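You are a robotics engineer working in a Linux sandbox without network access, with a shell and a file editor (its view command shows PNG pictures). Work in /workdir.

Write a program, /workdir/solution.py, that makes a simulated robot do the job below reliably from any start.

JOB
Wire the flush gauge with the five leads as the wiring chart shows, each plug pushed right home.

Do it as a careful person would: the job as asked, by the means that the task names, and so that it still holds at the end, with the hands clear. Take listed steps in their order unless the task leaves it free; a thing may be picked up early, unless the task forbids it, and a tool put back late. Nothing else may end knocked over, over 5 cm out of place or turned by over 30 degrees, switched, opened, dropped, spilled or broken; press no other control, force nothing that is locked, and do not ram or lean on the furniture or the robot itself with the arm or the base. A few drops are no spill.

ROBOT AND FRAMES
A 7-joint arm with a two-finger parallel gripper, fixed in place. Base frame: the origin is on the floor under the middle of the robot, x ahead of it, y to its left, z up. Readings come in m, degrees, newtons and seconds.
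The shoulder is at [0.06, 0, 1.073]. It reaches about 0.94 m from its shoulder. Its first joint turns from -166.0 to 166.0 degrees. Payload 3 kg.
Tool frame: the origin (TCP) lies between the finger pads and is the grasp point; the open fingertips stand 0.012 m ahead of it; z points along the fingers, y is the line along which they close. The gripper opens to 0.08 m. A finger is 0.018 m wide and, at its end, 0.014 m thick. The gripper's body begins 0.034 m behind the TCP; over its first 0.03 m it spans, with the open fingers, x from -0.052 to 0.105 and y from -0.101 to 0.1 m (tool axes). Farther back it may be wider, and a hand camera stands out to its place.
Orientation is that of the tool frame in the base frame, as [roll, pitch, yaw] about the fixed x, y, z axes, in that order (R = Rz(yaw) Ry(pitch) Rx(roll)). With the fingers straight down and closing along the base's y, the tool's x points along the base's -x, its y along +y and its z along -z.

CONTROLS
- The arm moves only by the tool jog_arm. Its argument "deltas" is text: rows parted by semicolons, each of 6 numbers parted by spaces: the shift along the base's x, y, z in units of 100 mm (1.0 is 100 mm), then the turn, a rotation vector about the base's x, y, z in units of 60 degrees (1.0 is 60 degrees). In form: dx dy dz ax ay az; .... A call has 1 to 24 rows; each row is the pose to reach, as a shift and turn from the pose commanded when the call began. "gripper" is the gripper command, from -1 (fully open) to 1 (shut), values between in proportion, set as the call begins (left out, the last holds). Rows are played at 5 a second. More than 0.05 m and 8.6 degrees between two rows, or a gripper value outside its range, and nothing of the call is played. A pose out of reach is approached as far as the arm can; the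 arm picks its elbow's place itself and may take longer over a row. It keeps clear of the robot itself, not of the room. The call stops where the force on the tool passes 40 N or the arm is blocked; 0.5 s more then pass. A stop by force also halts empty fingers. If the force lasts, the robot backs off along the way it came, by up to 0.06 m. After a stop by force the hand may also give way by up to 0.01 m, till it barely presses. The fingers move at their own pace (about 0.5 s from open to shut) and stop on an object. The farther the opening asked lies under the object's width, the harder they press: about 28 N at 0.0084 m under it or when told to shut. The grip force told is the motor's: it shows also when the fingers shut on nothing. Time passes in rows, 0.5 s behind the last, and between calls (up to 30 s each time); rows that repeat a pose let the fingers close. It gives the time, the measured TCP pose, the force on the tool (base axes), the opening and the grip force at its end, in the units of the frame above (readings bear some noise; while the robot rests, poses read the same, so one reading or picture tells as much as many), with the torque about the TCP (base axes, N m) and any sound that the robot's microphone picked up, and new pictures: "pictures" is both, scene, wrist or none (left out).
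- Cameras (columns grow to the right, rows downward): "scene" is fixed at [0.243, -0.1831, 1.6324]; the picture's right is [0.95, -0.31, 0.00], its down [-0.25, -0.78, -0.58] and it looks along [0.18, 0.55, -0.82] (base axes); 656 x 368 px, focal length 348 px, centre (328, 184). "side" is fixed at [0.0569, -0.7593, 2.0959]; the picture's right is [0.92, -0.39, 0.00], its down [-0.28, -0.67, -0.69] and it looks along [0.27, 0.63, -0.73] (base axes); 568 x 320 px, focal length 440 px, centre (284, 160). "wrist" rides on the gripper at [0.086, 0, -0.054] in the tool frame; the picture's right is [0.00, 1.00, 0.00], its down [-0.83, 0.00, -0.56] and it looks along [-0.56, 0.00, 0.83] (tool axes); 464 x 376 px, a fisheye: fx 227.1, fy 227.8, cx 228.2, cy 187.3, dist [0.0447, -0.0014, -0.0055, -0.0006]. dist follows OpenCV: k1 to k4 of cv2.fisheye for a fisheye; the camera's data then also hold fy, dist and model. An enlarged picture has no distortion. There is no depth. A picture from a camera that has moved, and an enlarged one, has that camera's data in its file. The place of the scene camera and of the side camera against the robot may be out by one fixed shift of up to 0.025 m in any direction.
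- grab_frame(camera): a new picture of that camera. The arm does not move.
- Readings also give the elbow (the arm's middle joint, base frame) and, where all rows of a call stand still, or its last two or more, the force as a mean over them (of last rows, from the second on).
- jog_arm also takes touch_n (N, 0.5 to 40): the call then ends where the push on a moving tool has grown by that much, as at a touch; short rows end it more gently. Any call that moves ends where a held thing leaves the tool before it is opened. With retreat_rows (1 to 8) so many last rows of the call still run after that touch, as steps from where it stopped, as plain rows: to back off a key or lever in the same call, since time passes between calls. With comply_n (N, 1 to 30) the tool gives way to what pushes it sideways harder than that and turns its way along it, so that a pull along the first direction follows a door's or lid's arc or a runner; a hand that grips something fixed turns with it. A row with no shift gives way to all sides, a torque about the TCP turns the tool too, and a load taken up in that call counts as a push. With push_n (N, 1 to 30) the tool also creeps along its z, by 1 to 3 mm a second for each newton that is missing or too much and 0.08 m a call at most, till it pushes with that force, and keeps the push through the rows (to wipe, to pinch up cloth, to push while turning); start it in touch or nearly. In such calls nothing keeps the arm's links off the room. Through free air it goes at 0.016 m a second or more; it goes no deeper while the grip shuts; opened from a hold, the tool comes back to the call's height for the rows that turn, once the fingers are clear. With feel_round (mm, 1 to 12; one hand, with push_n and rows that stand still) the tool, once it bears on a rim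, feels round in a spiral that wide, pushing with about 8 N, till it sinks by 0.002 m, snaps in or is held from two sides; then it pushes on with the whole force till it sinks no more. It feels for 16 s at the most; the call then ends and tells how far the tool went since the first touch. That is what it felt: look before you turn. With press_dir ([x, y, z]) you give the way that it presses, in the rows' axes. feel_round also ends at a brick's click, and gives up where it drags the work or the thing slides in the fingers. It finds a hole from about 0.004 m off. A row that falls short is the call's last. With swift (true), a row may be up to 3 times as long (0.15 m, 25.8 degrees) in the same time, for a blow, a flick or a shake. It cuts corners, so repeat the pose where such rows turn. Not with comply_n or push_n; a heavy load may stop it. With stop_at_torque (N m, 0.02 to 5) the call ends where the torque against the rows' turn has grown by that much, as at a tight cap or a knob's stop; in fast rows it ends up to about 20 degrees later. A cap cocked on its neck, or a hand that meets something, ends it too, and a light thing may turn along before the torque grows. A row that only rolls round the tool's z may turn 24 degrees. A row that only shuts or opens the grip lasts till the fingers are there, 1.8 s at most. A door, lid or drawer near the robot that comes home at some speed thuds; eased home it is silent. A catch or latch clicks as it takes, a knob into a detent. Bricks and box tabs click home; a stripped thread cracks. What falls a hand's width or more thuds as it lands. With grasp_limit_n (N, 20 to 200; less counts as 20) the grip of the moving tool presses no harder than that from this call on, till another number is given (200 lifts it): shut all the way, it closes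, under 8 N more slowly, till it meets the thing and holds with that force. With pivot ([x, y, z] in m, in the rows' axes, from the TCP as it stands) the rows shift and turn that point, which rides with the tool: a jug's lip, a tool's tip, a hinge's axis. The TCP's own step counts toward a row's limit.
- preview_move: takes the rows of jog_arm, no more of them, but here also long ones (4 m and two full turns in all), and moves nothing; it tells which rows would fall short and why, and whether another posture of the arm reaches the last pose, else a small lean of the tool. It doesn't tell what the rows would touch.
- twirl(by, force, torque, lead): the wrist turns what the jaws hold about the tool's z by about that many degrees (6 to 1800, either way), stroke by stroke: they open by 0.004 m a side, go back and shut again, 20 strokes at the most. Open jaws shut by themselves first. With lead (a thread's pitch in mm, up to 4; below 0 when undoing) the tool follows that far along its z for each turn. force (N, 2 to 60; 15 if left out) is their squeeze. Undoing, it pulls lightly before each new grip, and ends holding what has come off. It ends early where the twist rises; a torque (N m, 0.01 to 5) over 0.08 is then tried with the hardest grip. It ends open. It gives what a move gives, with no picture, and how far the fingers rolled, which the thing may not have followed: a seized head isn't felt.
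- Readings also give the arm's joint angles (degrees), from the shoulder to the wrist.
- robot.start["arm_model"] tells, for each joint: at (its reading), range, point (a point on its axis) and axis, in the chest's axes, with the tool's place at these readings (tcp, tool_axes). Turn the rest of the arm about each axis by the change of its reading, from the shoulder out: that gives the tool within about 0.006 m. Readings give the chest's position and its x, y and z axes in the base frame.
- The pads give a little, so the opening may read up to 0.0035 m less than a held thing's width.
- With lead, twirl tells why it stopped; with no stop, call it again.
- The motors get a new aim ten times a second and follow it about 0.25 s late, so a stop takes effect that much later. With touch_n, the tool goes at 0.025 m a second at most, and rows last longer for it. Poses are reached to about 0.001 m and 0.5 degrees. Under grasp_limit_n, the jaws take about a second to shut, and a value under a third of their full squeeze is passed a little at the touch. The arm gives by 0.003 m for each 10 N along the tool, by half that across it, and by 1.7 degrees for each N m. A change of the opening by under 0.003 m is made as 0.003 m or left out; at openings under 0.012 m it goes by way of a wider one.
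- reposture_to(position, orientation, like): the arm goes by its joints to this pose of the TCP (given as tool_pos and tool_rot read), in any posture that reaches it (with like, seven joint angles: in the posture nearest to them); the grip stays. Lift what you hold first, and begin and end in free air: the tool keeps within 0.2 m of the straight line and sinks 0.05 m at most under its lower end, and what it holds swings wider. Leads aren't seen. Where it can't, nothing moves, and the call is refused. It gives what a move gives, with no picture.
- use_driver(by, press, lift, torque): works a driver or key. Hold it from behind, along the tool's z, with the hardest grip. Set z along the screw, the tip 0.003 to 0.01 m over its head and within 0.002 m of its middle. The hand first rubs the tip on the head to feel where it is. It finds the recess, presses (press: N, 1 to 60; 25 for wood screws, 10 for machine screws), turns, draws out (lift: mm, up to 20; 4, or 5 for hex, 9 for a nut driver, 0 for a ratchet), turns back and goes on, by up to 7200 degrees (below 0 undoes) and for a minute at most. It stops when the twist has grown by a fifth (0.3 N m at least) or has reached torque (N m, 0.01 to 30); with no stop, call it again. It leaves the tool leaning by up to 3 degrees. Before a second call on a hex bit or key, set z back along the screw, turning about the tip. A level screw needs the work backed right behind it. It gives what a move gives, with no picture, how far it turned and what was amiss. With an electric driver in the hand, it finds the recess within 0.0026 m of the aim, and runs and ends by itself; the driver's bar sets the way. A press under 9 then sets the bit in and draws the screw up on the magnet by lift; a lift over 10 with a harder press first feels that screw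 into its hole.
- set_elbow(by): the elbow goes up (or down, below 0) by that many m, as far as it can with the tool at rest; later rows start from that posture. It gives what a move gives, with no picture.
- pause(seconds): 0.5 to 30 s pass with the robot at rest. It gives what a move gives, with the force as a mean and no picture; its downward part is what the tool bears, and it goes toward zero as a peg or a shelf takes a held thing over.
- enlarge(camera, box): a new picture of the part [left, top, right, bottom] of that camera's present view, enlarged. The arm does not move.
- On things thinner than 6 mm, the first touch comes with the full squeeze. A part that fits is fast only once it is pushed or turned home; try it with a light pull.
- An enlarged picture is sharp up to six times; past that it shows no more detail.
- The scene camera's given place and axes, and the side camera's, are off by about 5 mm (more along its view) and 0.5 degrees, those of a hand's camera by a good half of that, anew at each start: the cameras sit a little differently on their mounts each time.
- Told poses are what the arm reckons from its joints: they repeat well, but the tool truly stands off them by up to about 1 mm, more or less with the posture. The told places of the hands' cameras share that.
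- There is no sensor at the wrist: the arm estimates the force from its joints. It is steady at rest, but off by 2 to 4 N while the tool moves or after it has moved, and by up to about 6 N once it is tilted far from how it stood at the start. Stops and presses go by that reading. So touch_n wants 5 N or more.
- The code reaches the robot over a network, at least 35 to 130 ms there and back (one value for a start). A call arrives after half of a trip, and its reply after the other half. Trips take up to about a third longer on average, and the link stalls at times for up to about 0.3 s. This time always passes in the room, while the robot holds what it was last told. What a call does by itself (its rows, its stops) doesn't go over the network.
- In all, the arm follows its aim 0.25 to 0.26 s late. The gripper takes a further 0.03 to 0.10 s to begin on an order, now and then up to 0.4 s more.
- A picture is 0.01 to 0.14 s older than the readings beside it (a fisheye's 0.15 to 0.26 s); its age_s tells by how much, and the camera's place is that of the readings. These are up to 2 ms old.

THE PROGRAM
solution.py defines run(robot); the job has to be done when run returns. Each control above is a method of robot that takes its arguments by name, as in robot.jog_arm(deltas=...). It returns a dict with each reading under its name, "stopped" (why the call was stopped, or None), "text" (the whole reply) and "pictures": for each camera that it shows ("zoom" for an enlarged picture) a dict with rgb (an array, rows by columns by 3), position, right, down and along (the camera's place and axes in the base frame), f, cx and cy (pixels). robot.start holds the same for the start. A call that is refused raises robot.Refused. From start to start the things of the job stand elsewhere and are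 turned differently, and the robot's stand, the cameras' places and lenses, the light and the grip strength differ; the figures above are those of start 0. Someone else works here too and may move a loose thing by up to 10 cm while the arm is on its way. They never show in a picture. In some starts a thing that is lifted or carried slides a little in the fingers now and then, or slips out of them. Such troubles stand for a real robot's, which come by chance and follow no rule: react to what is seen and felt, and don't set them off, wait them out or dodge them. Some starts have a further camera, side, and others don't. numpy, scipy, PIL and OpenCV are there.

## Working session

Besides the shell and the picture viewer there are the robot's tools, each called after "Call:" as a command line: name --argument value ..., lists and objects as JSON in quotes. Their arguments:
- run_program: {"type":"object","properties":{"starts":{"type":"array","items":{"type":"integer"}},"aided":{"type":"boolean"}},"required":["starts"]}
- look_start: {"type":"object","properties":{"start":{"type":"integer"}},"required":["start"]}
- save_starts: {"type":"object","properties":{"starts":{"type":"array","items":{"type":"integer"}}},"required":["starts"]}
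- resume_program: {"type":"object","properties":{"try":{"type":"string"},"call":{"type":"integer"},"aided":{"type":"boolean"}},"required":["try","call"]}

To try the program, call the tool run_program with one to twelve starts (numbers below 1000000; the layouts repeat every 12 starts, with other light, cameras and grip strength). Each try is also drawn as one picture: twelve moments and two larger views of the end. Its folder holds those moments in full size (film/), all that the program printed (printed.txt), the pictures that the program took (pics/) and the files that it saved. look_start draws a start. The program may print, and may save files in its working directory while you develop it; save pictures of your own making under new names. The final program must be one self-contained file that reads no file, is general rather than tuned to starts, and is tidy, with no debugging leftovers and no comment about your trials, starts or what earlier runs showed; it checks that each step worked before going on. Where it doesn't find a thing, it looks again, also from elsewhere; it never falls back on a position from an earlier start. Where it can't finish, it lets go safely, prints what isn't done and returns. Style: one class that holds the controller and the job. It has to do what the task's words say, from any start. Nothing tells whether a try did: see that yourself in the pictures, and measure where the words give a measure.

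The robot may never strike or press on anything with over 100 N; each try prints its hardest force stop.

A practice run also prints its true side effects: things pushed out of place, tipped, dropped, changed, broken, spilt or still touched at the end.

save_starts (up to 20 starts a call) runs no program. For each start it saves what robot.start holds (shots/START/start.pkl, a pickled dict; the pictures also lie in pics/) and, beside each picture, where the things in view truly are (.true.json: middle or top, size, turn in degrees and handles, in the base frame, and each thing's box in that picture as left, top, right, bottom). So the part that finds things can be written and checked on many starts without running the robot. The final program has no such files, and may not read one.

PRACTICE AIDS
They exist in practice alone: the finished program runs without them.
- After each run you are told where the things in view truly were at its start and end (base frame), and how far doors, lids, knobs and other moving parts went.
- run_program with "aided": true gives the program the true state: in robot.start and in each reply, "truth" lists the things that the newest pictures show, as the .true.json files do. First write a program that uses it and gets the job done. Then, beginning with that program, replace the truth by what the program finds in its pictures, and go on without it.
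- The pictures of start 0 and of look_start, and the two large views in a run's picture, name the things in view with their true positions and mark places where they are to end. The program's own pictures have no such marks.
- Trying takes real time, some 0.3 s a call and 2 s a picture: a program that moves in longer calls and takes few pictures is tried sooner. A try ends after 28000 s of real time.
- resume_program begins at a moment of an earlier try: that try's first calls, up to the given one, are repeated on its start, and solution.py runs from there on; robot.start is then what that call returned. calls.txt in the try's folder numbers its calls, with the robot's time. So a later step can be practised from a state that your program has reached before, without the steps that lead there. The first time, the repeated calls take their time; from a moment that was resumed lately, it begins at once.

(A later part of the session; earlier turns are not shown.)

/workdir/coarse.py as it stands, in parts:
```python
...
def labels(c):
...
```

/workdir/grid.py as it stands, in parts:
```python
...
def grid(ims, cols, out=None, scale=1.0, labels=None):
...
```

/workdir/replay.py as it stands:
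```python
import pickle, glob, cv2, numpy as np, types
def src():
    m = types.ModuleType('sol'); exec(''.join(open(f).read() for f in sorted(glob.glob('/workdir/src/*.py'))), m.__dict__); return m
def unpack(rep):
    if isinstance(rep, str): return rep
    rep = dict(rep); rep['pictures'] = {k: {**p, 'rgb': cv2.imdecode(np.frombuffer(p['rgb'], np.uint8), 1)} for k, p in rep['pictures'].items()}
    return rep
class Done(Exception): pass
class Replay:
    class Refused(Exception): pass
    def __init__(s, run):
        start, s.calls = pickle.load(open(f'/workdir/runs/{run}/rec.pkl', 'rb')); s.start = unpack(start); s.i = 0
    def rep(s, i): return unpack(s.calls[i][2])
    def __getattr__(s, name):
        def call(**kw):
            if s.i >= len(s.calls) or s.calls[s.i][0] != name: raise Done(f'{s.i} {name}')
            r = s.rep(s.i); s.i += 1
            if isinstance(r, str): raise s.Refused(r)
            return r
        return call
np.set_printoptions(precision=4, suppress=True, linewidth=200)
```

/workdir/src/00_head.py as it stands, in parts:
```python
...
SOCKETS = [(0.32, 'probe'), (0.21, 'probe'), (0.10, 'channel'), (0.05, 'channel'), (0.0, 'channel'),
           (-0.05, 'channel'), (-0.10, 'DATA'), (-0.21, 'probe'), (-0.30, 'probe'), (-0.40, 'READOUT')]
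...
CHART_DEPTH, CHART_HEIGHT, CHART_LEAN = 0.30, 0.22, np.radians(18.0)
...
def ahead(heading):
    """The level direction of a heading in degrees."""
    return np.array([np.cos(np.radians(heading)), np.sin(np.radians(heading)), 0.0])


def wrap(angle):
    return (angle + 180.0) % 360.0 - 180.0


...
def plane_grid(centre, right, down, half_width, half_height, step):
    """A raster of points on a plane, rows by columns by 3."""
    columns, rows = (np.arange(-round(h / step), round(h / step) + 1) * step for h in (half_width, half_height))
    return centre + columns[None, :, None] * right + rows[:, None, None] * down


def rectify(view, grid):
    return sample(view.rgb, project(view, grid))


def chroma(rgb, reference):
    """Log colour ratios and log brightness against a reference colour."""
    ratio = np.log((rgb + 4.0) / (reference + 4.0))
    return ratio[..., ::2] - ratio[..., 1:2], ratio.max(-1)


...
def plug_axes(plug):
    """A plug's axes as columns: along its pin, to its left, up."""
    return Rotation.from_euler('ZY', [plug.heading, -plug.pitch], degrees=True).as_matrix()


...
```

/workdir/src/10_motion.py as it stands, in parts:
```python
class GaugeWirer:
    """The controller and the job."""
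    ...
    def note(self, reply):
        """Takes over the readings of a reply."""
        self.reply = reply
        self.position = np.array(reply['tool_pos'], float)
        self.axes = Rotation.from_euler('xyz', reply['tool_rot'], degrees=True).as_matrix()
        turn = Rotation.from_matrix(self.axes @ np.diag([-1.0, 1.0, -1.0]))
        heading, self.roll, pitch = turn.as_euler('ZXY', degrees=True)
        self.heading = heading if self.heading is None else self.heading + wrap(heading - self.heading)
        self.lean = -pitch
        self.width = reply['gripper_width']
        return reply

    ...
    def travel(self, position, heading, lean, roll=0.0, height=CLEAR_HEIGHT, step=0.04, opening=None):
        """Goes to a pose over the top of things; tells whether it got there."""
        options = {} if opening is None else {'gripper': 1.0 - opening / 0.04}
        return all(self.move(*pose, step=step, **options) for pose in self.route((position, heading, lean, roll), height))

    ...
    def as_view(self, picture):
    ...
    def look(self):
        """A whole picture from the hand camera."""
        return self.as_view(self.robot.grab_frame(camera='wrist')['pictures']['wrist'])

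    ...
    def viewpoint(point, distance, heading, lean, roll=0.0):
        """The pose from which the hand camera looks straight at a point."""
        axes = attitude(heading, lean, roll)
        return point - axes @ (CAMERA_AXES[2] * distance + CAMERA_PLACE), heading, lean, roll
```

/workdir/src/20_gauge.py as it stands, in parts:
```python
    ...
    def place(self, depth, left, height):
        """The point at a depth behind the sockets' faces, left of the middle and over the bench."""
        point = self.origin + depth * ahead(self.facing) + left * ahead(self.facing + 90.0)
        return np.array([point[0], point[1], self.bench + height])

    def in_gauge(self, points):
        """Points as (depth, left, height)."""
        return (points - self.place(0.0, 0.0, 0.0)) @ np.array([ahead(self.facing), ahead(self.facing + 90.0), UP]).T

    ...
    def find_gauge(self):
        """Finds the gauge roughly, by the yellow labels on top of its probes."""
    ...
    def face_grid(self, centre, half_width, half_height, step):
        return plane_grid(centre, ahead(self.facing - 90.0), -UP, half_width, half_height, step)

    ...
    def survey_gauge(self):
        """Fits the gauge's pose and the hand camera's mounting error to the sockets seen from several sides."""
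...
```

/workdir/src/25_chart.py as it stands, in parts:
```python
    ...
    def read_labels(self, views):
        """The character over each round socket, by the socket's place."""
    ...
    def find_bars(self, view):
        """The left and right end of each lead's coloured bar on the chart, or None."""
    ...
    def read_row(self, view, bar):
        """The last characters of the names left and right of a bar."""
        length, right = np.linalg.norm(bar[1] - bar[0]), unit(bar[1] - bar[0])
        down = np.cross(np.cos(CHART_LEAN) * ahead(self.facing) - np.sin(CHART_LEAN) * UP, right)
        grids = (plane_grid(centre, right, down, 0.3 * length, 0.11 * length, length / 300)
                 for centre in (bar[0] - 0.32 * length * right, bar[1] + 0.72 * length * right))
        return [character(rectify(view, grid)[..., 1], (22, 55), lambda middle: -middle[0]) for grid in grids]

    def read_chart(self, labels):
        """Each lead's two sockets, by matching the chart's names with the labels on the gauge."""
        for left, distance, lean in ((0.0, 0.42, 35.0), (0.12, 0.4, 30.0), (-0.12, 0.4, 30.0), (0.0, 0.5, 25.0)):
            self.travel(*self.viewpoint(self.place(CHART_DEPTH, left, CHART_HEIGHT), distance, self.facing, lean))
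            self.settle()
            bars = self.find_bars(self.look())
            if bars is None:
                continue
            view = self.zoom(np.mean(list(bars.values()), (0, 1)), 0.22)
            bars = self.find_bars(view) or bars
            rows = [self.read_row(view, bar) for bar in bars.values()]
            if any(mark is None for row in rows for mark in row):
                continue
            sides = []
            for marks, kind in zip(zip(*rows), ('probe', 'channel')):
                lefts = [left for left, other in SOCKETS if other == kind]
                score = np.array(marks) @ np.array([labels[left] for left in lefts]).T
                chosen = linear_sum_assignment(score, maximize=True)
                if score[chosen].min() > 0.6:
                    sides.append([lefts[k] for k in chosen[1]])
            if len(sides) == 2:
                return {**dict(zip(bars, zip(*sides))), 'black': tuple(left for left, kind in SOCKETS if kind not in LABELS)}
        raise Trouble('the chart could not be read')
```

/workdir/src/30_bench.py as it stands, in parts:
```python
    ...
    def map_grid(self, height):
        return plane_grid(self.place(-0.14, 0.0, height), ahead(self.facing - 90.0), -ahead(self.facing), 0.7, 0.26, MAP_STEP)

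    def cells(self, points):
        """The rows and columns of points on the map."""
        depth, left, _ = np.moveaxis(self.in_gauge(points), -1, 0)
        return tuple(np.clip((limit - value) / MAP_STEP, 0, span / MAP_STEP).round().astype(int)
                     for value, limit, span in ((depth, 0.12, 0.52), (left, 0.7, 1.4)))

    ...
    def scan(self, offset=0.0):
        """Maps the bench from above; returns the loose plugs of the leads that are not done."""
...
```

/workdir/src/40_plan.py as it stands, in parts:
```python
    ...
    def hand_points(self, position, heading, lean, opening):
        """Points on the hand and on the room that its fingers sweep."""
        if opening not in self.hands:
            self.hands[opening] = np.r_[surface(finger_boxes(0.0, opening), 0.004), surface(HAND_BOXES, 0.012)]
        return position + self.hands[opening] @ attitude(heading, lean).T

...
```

Call:
run_program --starts '[12,14,18,22,23,16,20,17]' --aided true

```text
start 12: the program ran to its end; ended at 63 s after 41 calls; force stops 0; side effects: none; picture: runs/015_start12/film.png
truly, at the start (base frame, m): red lead middle [0.256, 0.347, 0.743]; red plug middle [0.266, 0.643, 0.747], turned -2.0 degrees; red plug middle [0.246, 0.052, 0.747], turned 178.0 degrees; yellow lead middle [0.323, 0.425, 0.743]; yellow plug middle [0.321, 0.721, 0.747], turned 0.0 degrees; yellow plug middle [0.328, 0.13, 0.747], turned -180.0 degrees; green lead middle [0.492, 0.25, 0.743]; green plug middle [0.536, 0.539, 0.747], turned -9.0 degrees; green plug middle [0.451, -0.038, 0.747], turned -179.0 degrees; blue lead middle [0.459, 0.245, 0.743]; blue plug middle [0.448, 0.537, 0.747], turned -3.0 degrees; blue plug middle [0.512, -0.043, 0.747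], turned -176.0 degrees; black lead middle [0.489, 0.352, 0.743]; black plug middle [0.53, 0.645, 0.746], turned -7.0 degrees; black plug middle [0.423, 0.065, 0.746], turned 162.0 degrees
truly, at the end (base frame, m): red lead middle [0.256, 0.347, 0.743]; red plug middle [0.266, 0.643, 0.747], turned -2.0 degrees; red plug middle [0.246, 0.052, 0.747], turned 178.0 degrees; yellow lead middle [0.323, 0.425, 0.743]; yellow plug middle [0.321, 0.721, 0.747], turned 0.0 degrees; yellow plug middle [0.328, 0.13, 0.747], turned -180.0 degrees; green lead middle [0.492, 0.25, 0.743]; green plug middle [0.536, 0.539, 0.747], turned -9.0 degrees; green plug middle [0.451, -0.038, 0.747], turned -179.0 degrees; blue lead middle [0.459, 0.245, 0.743]; blue plug middle [0.448, 0.537, 0.747], turned -3.0 degrees; blue plug middle [0.512, -0.043, 0.747], turned -176.0 degrees; black lead middle [0.489, 0.352, 0.743]; black plug middle [0.53, 0.645, 0.746], turned -7.0 degrees; black plug middle [0.423, 0.065, 0.746], turned 162.0 degrees
STATE [0.5544 0.3896 0.7847] -0.012805856338549866 [-0.0022 -0.0003  0.0074] [ 0.0001  0.0013 -0.0012]
{'red': (0.32, 0.05), 'yellow': (0.21, 0.1), 'green': (-0.21, -0.05), 'blue': (-0.3, 0.0), 'black': (-0.1, -0.4)}
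9 7.8560454040000005

start 14: the program ran to its end; ended at 60 s after 41 calls; force stops 0; side effects: none; picture: runs/015_start14/film.png
truly, at the start (base frame, m): red lead middle [0.318, 0.478, 0.743]; red plug middle [0.319, 0.773, 0.747], turned 0.0 degrees; red plug middle [0.317, 0.182, 0.747], turned 180.0 degrees; yellow lead middle [0.358, 0.279, 0.743]; yellow plug middle [0.358, 0.575, 0.747], turned 0.0 degrees; yellow plug middle [0.36, -0.017, 0.747], turned 180.0 degrees; green lead middle [0.467, 0.259, 0.743]; green plug middle [0.425, 0.552, 0.747], turned 8.0 degrees; green plug middle [0.511, -0.033, 0.747], turned -172.0 degrees; blue lead middle [0.558, 0.356, 0.743]; blue plug middle [0.574, 0.651, 0.747], turned -3.0 degrees; blue plug middle [0.543, 0.06, 0.748], turned 177.0 degrees; black lead middle [0.541, 0.183, 0.743]; black plug middle [0.499, 0.476, 0.746], turned 8.0 degrees; black plug middle [0.581, -0.109, 0.746], turned -172.0 degrees
truly, at the end (base frame, m): red lead middle [0.318, 0.478, 0.743]; red plug middle [0.319, 0.773, 0.747], turned 0.0 degrees; red plug middle [0.317, 0.182, 0.747], turned 180.0 degrees; yellow lead middle [0.358, 0.279, 0.743]; yellow plug middle [0.358, 0.575, 0.747], turned 0.0 degrees; yellow plug middle [0.36, -0.017, 0.747], turned 180.0 degrees; green lead middle [0.467, 0.259, 0.743]; green plug middle [0.425, 0.552, 0.747], turned 8.0 degrees; green plug middle [0.511, -0.033, 0.747], turned -172.0 degrees; blue lead middle [0.558, 0.356, 0.743]; blue plug middle [0.574, 0.651, 0.747], turned -3.0 degrees; blue plug middle [0.543, 0.06, 0.748], turned 177.0 degrees; black lead middle [0.541, 0.183, 0.743]; black plug middle [0.499, 0.476, 0.746], turned 8.0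 degrees; black plug middle [0.581, -0.109, 0.746], turned -172.0 degrees
STATE [0.6047 0.3405 0.785 ] 0.010237640394150005 [ 0.0016 -0.0003 -0.0064] [0.0011 0.0067 0.006 ]
{'red': (0.32, 0.05), 'yellow': (0.21, 0.1), 'green': (-0.21, -0.05), 'blue': (-0.3, 0.0), 'black': (-0.1, -0.4)}
9 7.766719921

start 18: the program ran to its end; ended at 65 s after 41 calls; force stops 0; side effects: none; picture: runs/015_start18/film.png
truly, at the start (base frame, m): red lead middle [0.359, 0.367, 0.743]; red plug middle [0.414, 0.658, 0.747], turned -11.0 degrees; red plug middle [0.305, 0.076, 0.747], turned 169.0 degrees; yellow lead middle [0.356, 0.227, 0.743]; yellow plug middle [0.315, 0.512, 0.747], turned 31.0 degrees; yellow plug middle [0.338, -0.068, 0.747], turned 175.0 degrees; green lead middle [0.407, 0.193, 0.743]; green plug middle [0.425, 0.488, 0.747], turned -3.0 degrees; green plug middle [0.392, -0.102, 0.747], turned 177.0 degrees; blue lead middle [0.573, 0.271, 0.743]; blue plug middle [0.573, 0.566, 0.747], turned 0.0 degrees; blue plug middle [0.573, -0.025, 0.747], turned 180.0 degrees; black lead middle [0.533, 0.164, 0.743]; black plug middle [0.505, 0.456, 0.746], turned 12.0 degrees; black plug middle [0.518, -0.131, 0.746], turned 176.0 degrees
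truly, at the end (base frame, m): red lead middle [0.359, 0.367, 0.743]; red plug middle [0.414, 0.658, 0.747], turned -11.0 degrees; red plug middle [0.305, 0.076, 0.747], turned 169.0 degrees; yellow lead middle [0.356, 0.227, 0.743]; yellow plug middle [0.315, 0.512, 0.747], turned 31.0 degrees; yellow plug middle [0.338, -0.068, 0.747], turned 175.0 degrees; green lead middle [0.407, 0.193, 0.743]; green plug middle [0.425, 0.488, 0.747], turned -3.0 degrees; green plug middle [0.392, -0.102, 0.747], turned 177.0 degrees; blue lead middle [0.573, 0.271, 0.743]; blue plug middle [0.573, 0.566, 0.747], turned 0.0 degrees; blue plug middle [0.573, -0.025, 0.747], turned 180.0 degrees; black lead middle [0.533, 0.164, 0.743]; black plug middle [0.505, 0.456, 0.746], turned 12.0 degrees; black plug middle [0.518, -0.131, 0.746], turned 176.0 degrees
STATE [0.6043 0.2416 0.7853] 0.07991915138571665 [ 0.002   0.002  -0.0051] [-0.0029  0.0048 -0.0022]
{'red': (0.32, 0.05), 'yellow': (0.21, 0.1), 'green': (-0.21, -0.05), 'blue': (-0.3, 0.0), 'black': (-0.1, -0.4)}
10 9.245405625

start 22: the program ran to its end; ended at 62 s after 41 calls; force stops 0; side effects: none; picture: runs/015_start22/film.png
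truly, at the start (base frame, m): red lead middle [0.252, 0.394, 0.743]; red plug middle [0.258, 0.69, 0.747], turned -1.0 degrees; red plug middle [0.246, 0.099, 0.747], turned 179.0 degrees; yellow lead middle [0.452, 0.502, 0.748]; yellow plug middle [0.371, 0.781, 0.747], turned -177.0 degrees; yellow plug middle [0.525, 0.225, 0.747], turned -2.0 degrees; green lead middle [0.448, 0.197, 0.743]; green plug middle [0.48, 0.484, 0.747], turned -23.0 degrees; green plug middle [0.439, -0.098, 0.747], turned 175.0 degrees; blue lead middle [0.47, 0.34, 0.743]; blue plug middle [0.524, 0.629, 0.747], turned -6.0 degrees; blue plug middle [0.43, 0.049, 0.747], turned 178.0 degrees; black lead middle [0.532, 0.409, 0.743]; black plug middle [0.537, 0.704, 0.746], turned 1.0 degrees; black plug middle [0.525, 0.113, 0.746], turned 179.0 degrees
truly, at the end (base frame, m): red lead middle [0.252, 0.394, 0.743]; red plug middle [0.258, 0.69, 0.747], turned -1.0 degrees; red plug middle [0.246, 0.099, 0.747], turned 179.0 degrees; yellow lead middle [0.452, 0.502, 0.748]; yellow plug middle [0.371, 0.781, 0.747], turned -177.0 degrees; yellow plug middle [0.525, 0.225, 0.747], turned -2.0 degrees; green lead middle [0.448, 0.197, 0.743]; green plug middle [0.48, 0.484, 0.747], turned -23.0 degrees; green plug middle [0.439, -0.098, 0.747], turned 175.0 degrees; blue lead middle [0.47, 0.34, 0.743]; blue plug middle [0.524, 0.629, 0.747], turned -6.0 degrees; blue plug middle [0.43, 0.049, 0.747], turned 178.0 degrees; black lead middle [0.532, 0.409, 0.743]; black plug middle [0.537, 0.704, 0.746], turned 1.0 degrees; black plug middle [0.525, 0.113, 0.746], turned 179.0 degrees
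STATE [0.5549 0.3402 0.7842] -0.04196026614023668 [-0.0023  0.0001  0.0003] [ 0.0008 -0.0067 -0.0031]
{'red': (0.32, 0.05), 'yellow': (0.21, 0.1), 'green': (-0.21, -0.05), 'blue': (-0.3, 0.0), 'black': (-0.1, -0.4)}
10 8.651646552999999

start 23: the program ran to its end; ended at 63 s after 41 calls; force stops 0; side effects: none; picture: runs/015_start23/film.png
truly, at the start (base frame, m): red lead middle [0.419, 0.375, 0.743]; red plug middle [0.467, 0.665, 0.747], turned -6.0 degrees; red plug middle [0.376, 0.084, 0.747], turned 178.0 degrees; yellow lead middle [0.453, 0.46, 0.744]; yellow plug middle [0.43, 0.745, 0.747], turned -7.0 degrees; yellow plug middle [0.423, 0.179, 0.747], turned 159.0 degrees; green lead middle [0.481, 0.328, 0.743]; green plug middle [0.512, 0.622, 0.747], turned -5.0 degrees; green plug middle [0.451, 0.034, 0.747], turned 174.0 degrees; blue lead middle [0.556, 0.262, 0.744]; blue plug middle [0.463, 0.539, 0.751], turned 29.0 degrees; blue plug middle [0.622, -0.025, 0.747], turned -171.0 degrees; black lead middle [0.572, 0.153, 0.743]; black plug middle [0.618, 0.443, 0.746], turned -7.0 degrees; black plug middle [0.53, -0.136, 0.746], turned 171.0 degrees
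truly, at the end (base frame, m): red lead middle [0.419, 0.375, 0.743]; red plug middle [0.467, 0.665, 0.747], turned -6.0 degrees; red plug middle [0.376, 0.084, 0.747], turned 178.0 degrees; yellow lead middle [0.453, 0.46, 0.744]; yellow plug middle [0.43, 0.745, 0.747], turned -7.0 degrees; yellow plug middle [0.423, 0.179, 0.747], turned 159.0 degrees; green lead middle [0.481, 0.328, 0.743]; green plug middle [0.512, 0.622, 0.747], turned -5.0 degrees; green plug middle [0.451, 0.034, 0.747], turned 174.0 degrees; blue lead middle [0.556, 0.262, 0.744]; blue plug middle [0.463, 0.539, 0.751], turned 29.0 degrees; blue plug middle [0.622, -0.025, 0.747], turned -171.0 degrees; black lead middle [0.572, 0.153, 0.743]; black plug middle [0.618, 0.443, 0.746], turned -7.0 degrees; black plug middle [0.53, -0.136, 0.746], turned 171.0 degrees
STATE [0.6546 0.2896 0.7844] 0.06609128832895286 [ 0.0015 -0.0039  0.0003] [-0.0005  0.0007  0.0008]
{'red': (0.32, 0.05), 'yellow': (0.21, 0.1), 'green': (-0.21, -0.05), 'blue': (-0.3, 0.0), 'black': (-0.1, -0.4)}
9 8.119642934

start 16: the program ran to its end; ended at 63 s after 41 calls; force stops 0; side effects: none; picture: runs/015_start16/film.png
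truly, at the start (base frame, m): red lead middle [0.338, 0.403, 0.743]; red plug middle [0.291, 0.695, 0.747], turned 10.0 degrees; red plug middle [0.384, 0.111, 0.747], turned -174.0 degrees; yellow lead middle [0.444, 0.424, 0.743]; yellow plug middle [0.398, 0.716, 0.747], turned 10.0 degrees; yellow plug middle [0.5, 0.133, 0.747], turned -173.0 degrees; green lead middle [0.356, 0.143, 0.743]; green plug middle [0.385, 0.438, 0.747], turned -4.0 degrees; green plug middle [0.337, -0.152, 0.747], turned 175.0 degrees; blue lead middle [0.4, 0.285, 0.743]; blue plug middle [0.403, 0.58, 0.747], turned -1.0 degrees; blue plug middle [0.396, -0.011, 0.747], turned 179.0 degrees; black lead middle [0.483, 0.354, 0.743]; black plug middle [0.514, 0.645, 0.746], turned -3.0 degrees; black plug middle [0.443, 0.063, 0.746], turned 173.0 degrees
truly, at the end (base frame, m): red lead middle [0.338, 0.403, 0.743]; red plug middle [0.291, 0.695, 0.747], turned 10.0 degrees; red plug middle [0.384, 0.111, 0.747], turned -174.0 degrees; yellow lead middle [0.444, 0.424, 0.743]; yellow plug middle [0.398, 0.716, 0.747], turned 10.0 degrees; yellow plug middle [0.5, 0.133, 0.747], turned -173.0 degrees; green lead middle [0.356, 0.143, 0.743]; green plug middle [0.385, 0.438, 0.747], turned -4.0 degrees; green plug middle [0.337, -0.152, 0.747], turned 175.0 degrees; blue lead middle [0.4, 0.285, 0.743]; blue plug middle [0.403, 0.58, 0.747], turned -1.0 degrees; blue plug middle [0.396, -0.011, 0.747], turned 179.0 degrees; black lead middle [0.483, 0.354, 0.743]; black plug middle [0.514, 0.645, 0.746], turned -3.0 degrees; black plug middle [0.443, 0.063, 0.746], turned 173.0 degrees
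STATE [0.5546 0.2899 0.785 ] 0.03317185530671492 [ 0.004  -0.0035 -0.0074] [ 0.0022  0.0009 -0.0014]
{'red': (0.32, 0.05), 'yellow': (0.21, 0.1), 'green': (-0.21, -0.05), 'blue': (-0.3, 0.0), 'black': (-0.1, -0.4)}
10 7.746653696000001

start 20: the program crashed; ended at 56 s after 40 calls; force stops 0; side effects: none; picture: runs/015_start20/film.png
truly, at the start (base frame, m): red lead middle [0.297, 0.484, 0.743]; red plug middle [0.34, 0.773, 0.747], turned -15.0 degrees; red plug middle [0.259, 0.193, 0.747], turned 169.0 degrees; yellow lead middle [0.312, 0.394, 0.744]; yellow plug middle [0.292, 0.687, 0.747], turned 0.0 degrees; yellow plug middle [0.315, 0.102, 0.747], turned -180.0 degrees; green lead middle [0.376, 0.378, 0.743]; green plug middle [0.386, 0.673, 0.747], turned -2.0 degrees; green plug middle [0.367, 0.082, 0.747], turned 178.0 degrees; blue lead middle [0.428, 0.23, 0.743]; blue plug middle [0.412, 0.525, 0.747], turned 3.0 degrees; blue plug middle [0.445, -0.065, 0.747], turned -177.0 degrees; black lead middle [0.526, 0.263, 0.743]; black plug middle [0.538, 0.558, 0.746], turned -3.0 degrees; black plug middle [0.511, -0.032, 0.746], turned 177.0 degrees
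truly, at the end (base frame, m): red lead middle [0.297, 0.484, 0.743]; red plug middle [0.34, 0.773, 0.747], turned -15.0 degrees; red plug middle [0.259, 0.193, 0.747], turned 169.0 degrees; yellow lead middle [0.312, 0.394, 0.744]; yellow plug middle [0.292, 0.687, 0.747], turned 0.0 degrees; yellow plug middle [0.315, 0.102, 0.747], turned -180.0 degrees; green lead middle [0.376, 0.378, 0.743]; green plug middle [0.386, 0.673, 0.747], turned -2.0 degrees; green plug middle [0.367, 0.082, 0.747], turned 178.0 degrees; blue lead middle [0.428, 0.23, 0.743]; blue plug middle [0.412, 0.525, 0.747], turned 3.0 degrees; blue plug middle [0.445, -0.065, 0.747], turned -177.0 degrees; black lead middle [0.526, 0.263, 0.743]; black plug middle [0.538, 0.558, 0.746], turned -3.0 degrees; black plug middle [0.511, -0.032, 0.746], turned 177.0 degrees; wiring chart middle [0.86, 0.315, 0.946], turned -90.0 degrees
STATE [0.5546 0.3407 0.7844] 0.01691174402565242 [ 0.0002 -0.0024  0.0002] [0.0016 0.0037 0.0002]
Traceback (most recent call last):
  File "solution.py", line 935, in run
    w.wiring = w.read_chart(labels); print(w.wiring)
               ~~~~~~~~~~~~^^^^^^^^
  File "solution.py", line 505, in read_chart
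    raise Trouble('the chart could not be read')
<run_path>.Trouble: the chart could not be read

start 17: the program ran to its end; ended at 68 s after 45 calls; force stops 0; side effects: none; picture: runs/015_start17/film.png
truly, at the start (base frame, m): red lead middle [0.349, 0.278, 0.743]; red plug middle [0.337, 0.573, 0.747], turned 2.0 degrees; red plug middle [0.36, -0.018, 0.747], turned -178.0 degrees; yellow lead middle [0.395, 0.495, 0.743]; yellow plug middle [0.397, 0.791, 0.747], turned 0.0 degrees; yellow plug middle [0.395, 0.2, 0.747], turned 180.0 degrees; green lead middle [0.487, 0.194, 0.743]; green plug middle [0.564, 0.469, 0.747], turned -33.0 degrees; green plug middle [0.441, -0.095, 0.747], turned 168.0 degrees; blue lead middle [0.528, 0.294, 0.743]; blue plug middle [0.51, 0.583, 0.747], turned -12.0 degrees; blue plug middle [0.555, 0.0, 0.747], turned -175.0 degrees; black lead middle [0.48, 0.375, 0.743]; black plug middle [0.47, 0.67, 0.746], turned 2.0 degrees; black plug middle [0.49, 0.08, 0.747], turned -178.0 degrees
truly, at the end (base frame, m): red lead middle [0.349, 0.278, 0.743]; red plug middle [0.337, 0.573, 0.747], turned 2.0 degrees; red plug middle [0.36, -0.018, 0.747], turned -178.0 degrees; yellow lead middle [0.395, 0.495, 0.743]; yellow plug middle [0.395, 0.2, 0.747], turned 180.0 degrees; green lead middle [0.487, 0.194, 0.743]; green plug middle [0.564, 0.469, 0.747], turned -33.0 degrees; green plug middle [0.441, -0.095, 0.747], turned 168.0 degrees; blue lead middle [0.528, 0.294, 0.743]; blue plug middle [0.51, 0.583, 0.747], turned -12.0 degrees; blue plug middle [0.555, 0.0, 0.747], turned -175.0 degrees; black lead middle [0.48, 0.375, 0.743]; black plug middle [0.47, 0.67, 0.746], turned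 2.0 degrees; black plug middle [0.49, 0.08, 0.747], turned -178.0 degrees
STATE [0.6036 0.3396 0.7854] -0.02871455949068059 [ 0.0005 -0.0003 -0.0019] [0.0056 0.0013 0.0017]
{'red': (0.32, 0.05), 'yellow': (0.21, 0.1), 'green': (-0.21, -0.05), 'blue': (-0.3, 0.0), 'black': (-0.1, -0.4)}
10 7.897919551999999
```

```bash
cd /workdir && cat > t_c20.py <<'E'
from replay import *; from grid import grid
import sys
m=src()
R=Replay(sys.argv[1]); w=m.GaugeWirer(R); w.find_gauge(); views=w.survey_gauge(); labels=w.read_labels(views)
show=lambda v: cv2.resize(np.clip(128+v.reshape(20,16)*1000,0,255).astype(np.uint8),None,fx=3,fy=3) if v is not None else np.zeros((60,48),np.uint8)
ims=[show(v) for v in labels.values()]; big=[]
for i in range(R.i,len(R.calls)):
    if R.calls[i][0] in('grab_frame','enlarge'):
        v=w.as_view(list(R.rep(i)['pictures'].values())[0]); b=w.find_bars(v); print(i,R.calls[i][0],b is not None)
        if len(big)<2: big.append(v.rgb[::-1,::-1,::-1].astype(np.uint8))
        if b and R.calls[i][0]=='enlarge':
            rows=[w.read_row(v,bar) for bar in b.values()]; ims+=[show(r[k]) for k in (0,1) for r in rows]
big.append(grid(ims,8))
for left,kind in m.SOCKETS[:3]:
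    c=w.place(0,left,0.066); v=min(views,key=lambda v: np.linalg.norm(v.origin-c)); big.append(np.nan_to_num(m.rectify(v,w.face_grid(c,0.025,0.025,0.00025)))[...,::-1].astype(np.uint8))
grid(big,3,'v/a.png')
E
python3 t_c20.py 015_start20
```

```text
27 grab_frame True
28 enlarge True
31 grab_frame False
34 grab_frame True
35 enlarge True
38 grab_frame True
39 enlarge True
```

View /workdir/v/a.png

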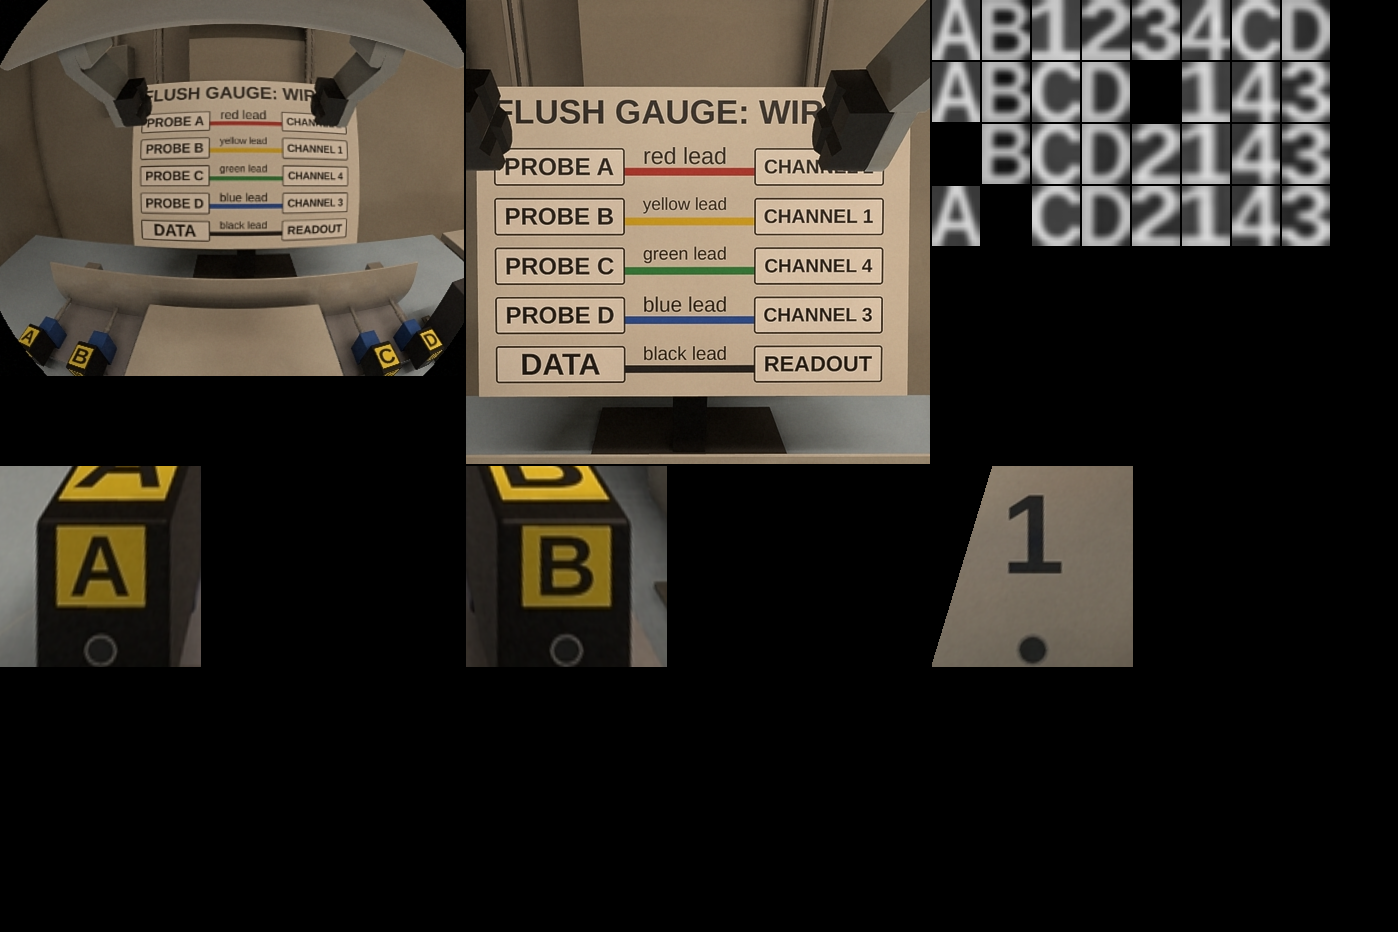

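```bash
cd /workdir && python3 - <<'E'
s=open('src/25_chart.py').read()
s=s.replace("plane_grid(centre, right, down, 0.3 * length, 0.11 * length, length / 300)","plane_grid(centre - 0.03 * length * down, right, down, 0.3 * length, 0.115 * length, length / 300)")
s=s.replace("((0.0, 0.42, 35.0), (0.12, 0.4, 30.0), (-0.12, 0.4, 30.0), (0.0, 0.5, 25.0))","((0.0, 0.42, 40.0), (0.1, 0.38, 35.0), (-0.1, 0.38, 35.0), (0.0, 0.48, 30.0))")
s=s.replace("self.travel(*self.viewpoint(self.place(CHART_DEPTH, left, CHART_HEIGHT), distance, self.facing, lean))","self.travel(*self.viewpoint(self.place(CHART_DEPTH, left, CHART_HEIGHT + 0.07), distance, self.facing, lean))")
open('src/25_chart.py','w').write(s)
E
cat > dv.py <<'E'
from replay import *; from grid import grid
COL={'red':(0,0,255),'yellow':(0,220,255),'green':(0,170,0),'blue':(255,80,0),'black':(40,40,40)}
def draw_map(m,w,plugs,grasp=None,photo=False):
    g=w.map_grid(0.0073)
    im=np.full(g.shape,225,np.uint8)
    if photo:
        lefts=w.in_gauge(g[0])[:,1]; st=np.array([w.in_gauge(v.origin)[1] for v in w.views]); k=abs(lefts[:,None]-st).argmin(1)
        for j,v in enumerate(w.views): im[:,k==j]=np.nan_to_num(m.rectify(v,g[:,k==j]))[...,::-1].clip(0,255)
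    else:
        for c,mask in w.cords.items(): im[mask]=COL[c]
    for p in plugs:
        a,b=[tuple(int(x) for x in w.cells(p.middle+s*m.ahead(p.heading))[::-1]) for s in (0,0.04)]
        cv2.arrowedLine(im,a,b,(255,0,255),1); cv2.circle(im,a,3,(255,255,255),1)
    if grasp is not None:
        pts=w.hand_points(grasp.position,grasp.heading,grasp.lean,grasp.opening); lo=pts[pts[:,2]<w.bench+0.06]; im[w.cells(lo)]=(255,255,0)
    return im[60:480,100:1300].copy()
def truth_plugs(rep):
    return [(t['name'].split()[0],np.array(t['centre']),(t['yaw']+270)%360-180,t['tilt']) for t in rep.get('truth',[]) if 'plug' in t['name']]
def restore(m,run,upto=None):
    """controller with calibration from the run's print"""
    import re
    R=Replay(run); w=m.GaugeWirer(R)
    l=[l for l in open(f'/workdir/runs/{run}/printed.txt') if l.startswith('STATE')][0]
    v=[float(x) for x in re.findall(r'-?\d+\.?\d*(?:e-?\d+)?',l)]
    w.origin=np.array(v[:3]); w.facing=v[3]; w.bench=v[2]-0.045; w.camera_shift=np.array(v[4:7]); w.camera_turn=np.array(v[7:10])
    w.wiring={'red': (0.32, 0.05), 'yellow': (0.21, 0.1), 'green': (-0.21, -0.05), 'blue': (-0.3, 0.0), 'black': (-0.1, -0.4)}
    return R,w
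def offline_scan(m,R,w,idx):
    """runs scan() on the recorded zooms idx"""
    it=iter(idx); w.note(R.rep(idx[0]-1))
    def zoom(*a):
        i=next(it); w.note(R.rep(i-1)); return w.as_view(R.rep(i)['pictures']['zoom'])
    w.travel=lambda *a,**k: True; w.settle=lambda *a: None; w.zoom=zoom
    first=w.in_gauge(np.array(R.rep(idx[0])['pictures']['zoom']['position']))[1]
    off=round((first-np.sign(first)*0.42)/0.14)*0.14
    return w.scan(off)
E
cat > t_scan.py <<'E'
from dv import *; import sys, time
m=src(); ims=[]
for run in sys.argv[1:]:
    R,w=restore(m,run); idx=[i for i,c in enumerate(R.calls) if c[0]=='enlarge'][-4:]
    t=time.time(); plugs=offline_scan(m,R,w,idx); t=time.time()-t
    T={(c,tuple(p)):h for i in idx for c,p,h,_ in truth_plugs(R.rep(i))}
    out=[]
    for (c,p),h in sorted(T.items()):
        q=[q for q in plugs if q.colour==c and np.linalg.norm(q.middle-p)<0.03]
        if not q: out.append(f'MISS {c} {p}'); continue
        q=q[0]; d=(q.middle-p)@m.plug_axes(q)*1000
        out.append('%.0f %.0f %.0f %.2f'%(d[0],d[1],m.wrap(q.heading-h),q.score))
    print(run,'%.1fs'%t,' | '.join(out))
    ims+=[draw_map(m,w,plugs,photo=True),draw_map(m,w,plugs)]
grid(ims,2,'v/a.png',0.75)
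E
python3 t_scan.py 015_start{12,14,22,23}
```

```text
015_start12 8.0s MISS black (np.float64(0.423), np.float64(0.065), np.float64(0.746)) | 2 -0 -3 0.76 | 1 -0 -2 0.90 | 1 0 1 0.92 | 1 -1 -1 0.95 | 2 -0 -1 0.92 | 1 -1 -3 0.85 | 3 1 2 0.81 | 2 -1 -0 0.81 | 3 -1 -0 0.79
015_start14 8.0s MISS black (np.float64(0.499), np.float64(0.476), np.float64(0.746)) | 1 1 2 0.67 | 2 -0 -2 0.93 | 2 -1 -2 0.90 | -8 -0 2 0.60 | 4 0 2 0.83 | 1 -0 0 0.81 | 4 -1 0 0.79 | MISS yellow (np.float64(0.358), np.float64(0.575), np.float64(0.747)) | 2 -0 0 0.84
015_start22 7.9s 1 1 1 0.79 | 3 -1 -1 0.82 | 2 1 2 0.93 | 1 -1 1 0.92 | 1 -0 -0 0.84 | 3 -1 -2 0.72 | 3 1 -4 0.88 | 1 -1 1 0.86 | 3 -2 -178 0.76 | 4 1 -178 0.81
015_start23 8.3s MISS black (np.float64(0.53), np.float64(-0.136), np.float64(0.746)) | 2 1 2 0.85 | 3 -1 1 0.82 | 0 -0 1 0.81 | 4 1 1 0.81 | 1 -0 0 0.80 | 2 1 -3 0.87 | 2 0 1 0.87 | 0 1 1 0.88 | 3 0 2 0.88
```

View /workdir/v/a.png

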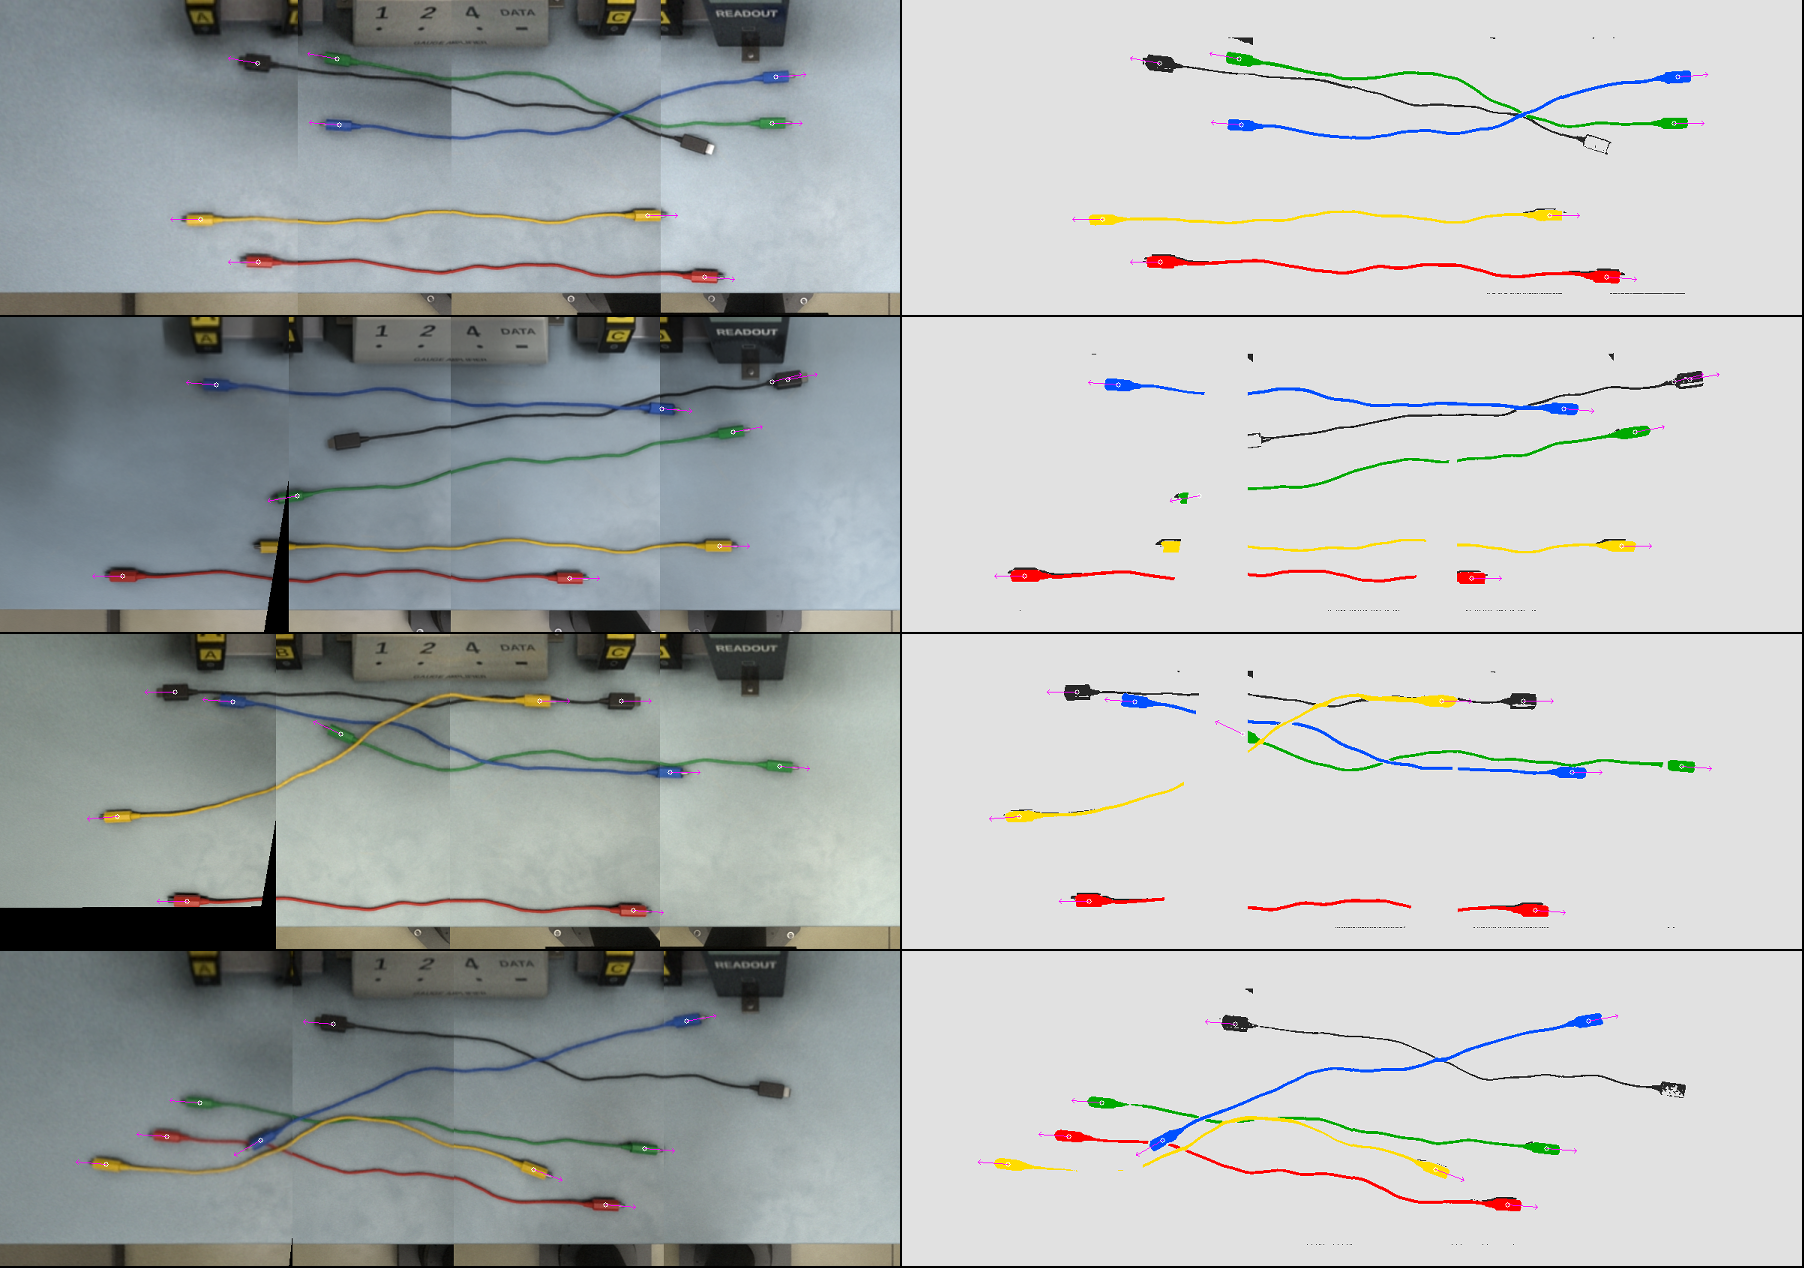

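```bash
cd /workdir && cat > t_blk.py <<'E'
from dv import *; import sys
m=src(); ims=[]
for run in sys.argv[1:]:
    R,w=restore(m,run); idx=[i for i,c in enumerate(R.calls) if c[0]=='enlarge'][-4:]
    T={(c,tuple(p)):h for i in idx for c,p,h,_ in truth_plugs(R.rep(i))}
    views=[w.as_view(R.rep(i)['pictures']['zoom']) for i in idx]
    for (c,p),h in sorted(T.items()):
        if c not in('black','red') : continue
        p=np.array(p); v=min(views,key=lambda v:abs(v.origin[1]-p[1]))
        g=m.plane_grid(p,m.ahead(h),m.ahead(h-90),0.05,0.025,0.0005); rgb=np.nan_to_num(m.rectify(v,g)); ref=np.median(rgb,(0,1))
        t,b=m.chroma(rgb,ref); lum=(rgb.sum(2)/ref.sum())
        ims.append(rgb[...,::-1].clip(0,255).astype(np.uint8))
        if c=='black': print(run,'top',t[42:58,80:120].mean((0,1)).round(2),'max %.2f lum %.2f'%(np.exp(b[42:58,80:120]).mean(),lum[42:58,80:120].mean()),'cord %.2f'%lum[:,5:25].min(0).mean(), ref)
        else:
            k=lum[:,85:115].mean(1).argmin(); print('    shadow', t[k,85:115].mean(0).round(2), '%.2f'%lum[k,85:115].mean())
grid(ims,8,'v/a.png',1.15)
E
python3 t_blk.py 015_start{12,14,22,23,16,17,18}
```

```text
015_start12 top [ 0.12 -0.06] max 0.46 lum 0.40 cord 0.27 [167.2715 179.1562 185.7266]
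015_start12 top [ 0.12 -0.07] max 0.43 lum 0.36 cord 0.38 [101.6426 109.3438 114.9033]
    shadow [ 0.28 -0.01] 0.20
    shadow [ 0.42 -0.03] 0.32
015_start14 top [ 0.12 -0.07] max 0.45 lum 0.39 cord 0.35 [109.1494 120.7246 128.9219]
015_start14 top [ 0.11 -0.06] max 0.44 lum 0.38 cord 0.32 [115.083  126.5547 133.6582]
    shadow [ 0.33 -0.02] 0.34
    shadow [ 0.31 -0.02] 0.16
015_start22 top [ 0.12 -0.09] max 0.41 lum 0.35 cord 0.32 [134.9375 144.8809 139.959 ]
015_start22 top [ 0.14 -0.08] max 0.38 lum 0.32 cord 0.32 [105.4375 113.4258 108.7344]
    shadow [-0.05 -0.08] 0.12
    shadow [-0.8   0.17] 0.00
015_start23 top [ 0.11 -0.07] max 0.46 lum 0.40 cord 0.29 [135.6016 145.5625 145.9492]
015_start23 top [ 0.11 -0.08] max 0.38 lum 0.32 cord 0.38 [89.293  97.5537 98.7305]
    shadow [ 0.42 -0.07] 0.20
    shadow [ 1.03 -0.1 ] 0.47
015_start16 top [ 0.1  -0.08] max 0.50 lum 0.44 cord 0.27 [155.3125 159.0488 155.1475]
015_start16 top [ 0.11 -0.08] max 0.41 lum 0.35 cord 0.30 [ 96.9512 100.4648  97.75  ]
    shadow [ 0.44 -0.12] 0.11
    shadow [ 1.12 -0.19] 0.43
015_start17 top [ 0.12 -0.07] max 0.54 lum 0.47 cord 0.24 [114.0312 127.4521 130.1562]
015_start17 top [ 0.11 -0.08] max 0.46 lum 0.40 cord 0.28 [135.0586 150.25   152.4062]
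    shadow [0. 0.] nan
    shadow [ 0.28 -0.02] 0.28
015_start18 top [ 0.12 -0.07] max 0.41 lum 0.35 cord 0.27 [106.5508 117.5312 122.9561]
015_start18 top [ 0.12 -0.08] max 0.41 lum 0.35 cord 0.23 [122.4062 134.8711 141.4922]
    shadow [0.27 0.01] 0.28
    shadow [ 1.25 -0.23] 0.43/workdir/t_blk.py:11: RuntimeWarning: divide by zero encountered in divide
  t,b=m.chroma(rgb,ref); lum=(rgb.sum(2)/ref.sum())
/workdir/t_blk.py:11: RuntimeWarning: invalid value encountered in divide
  t,b=m.chroma(rgb,ref); lum=(rgb.sum(2)/ref.sum())
```

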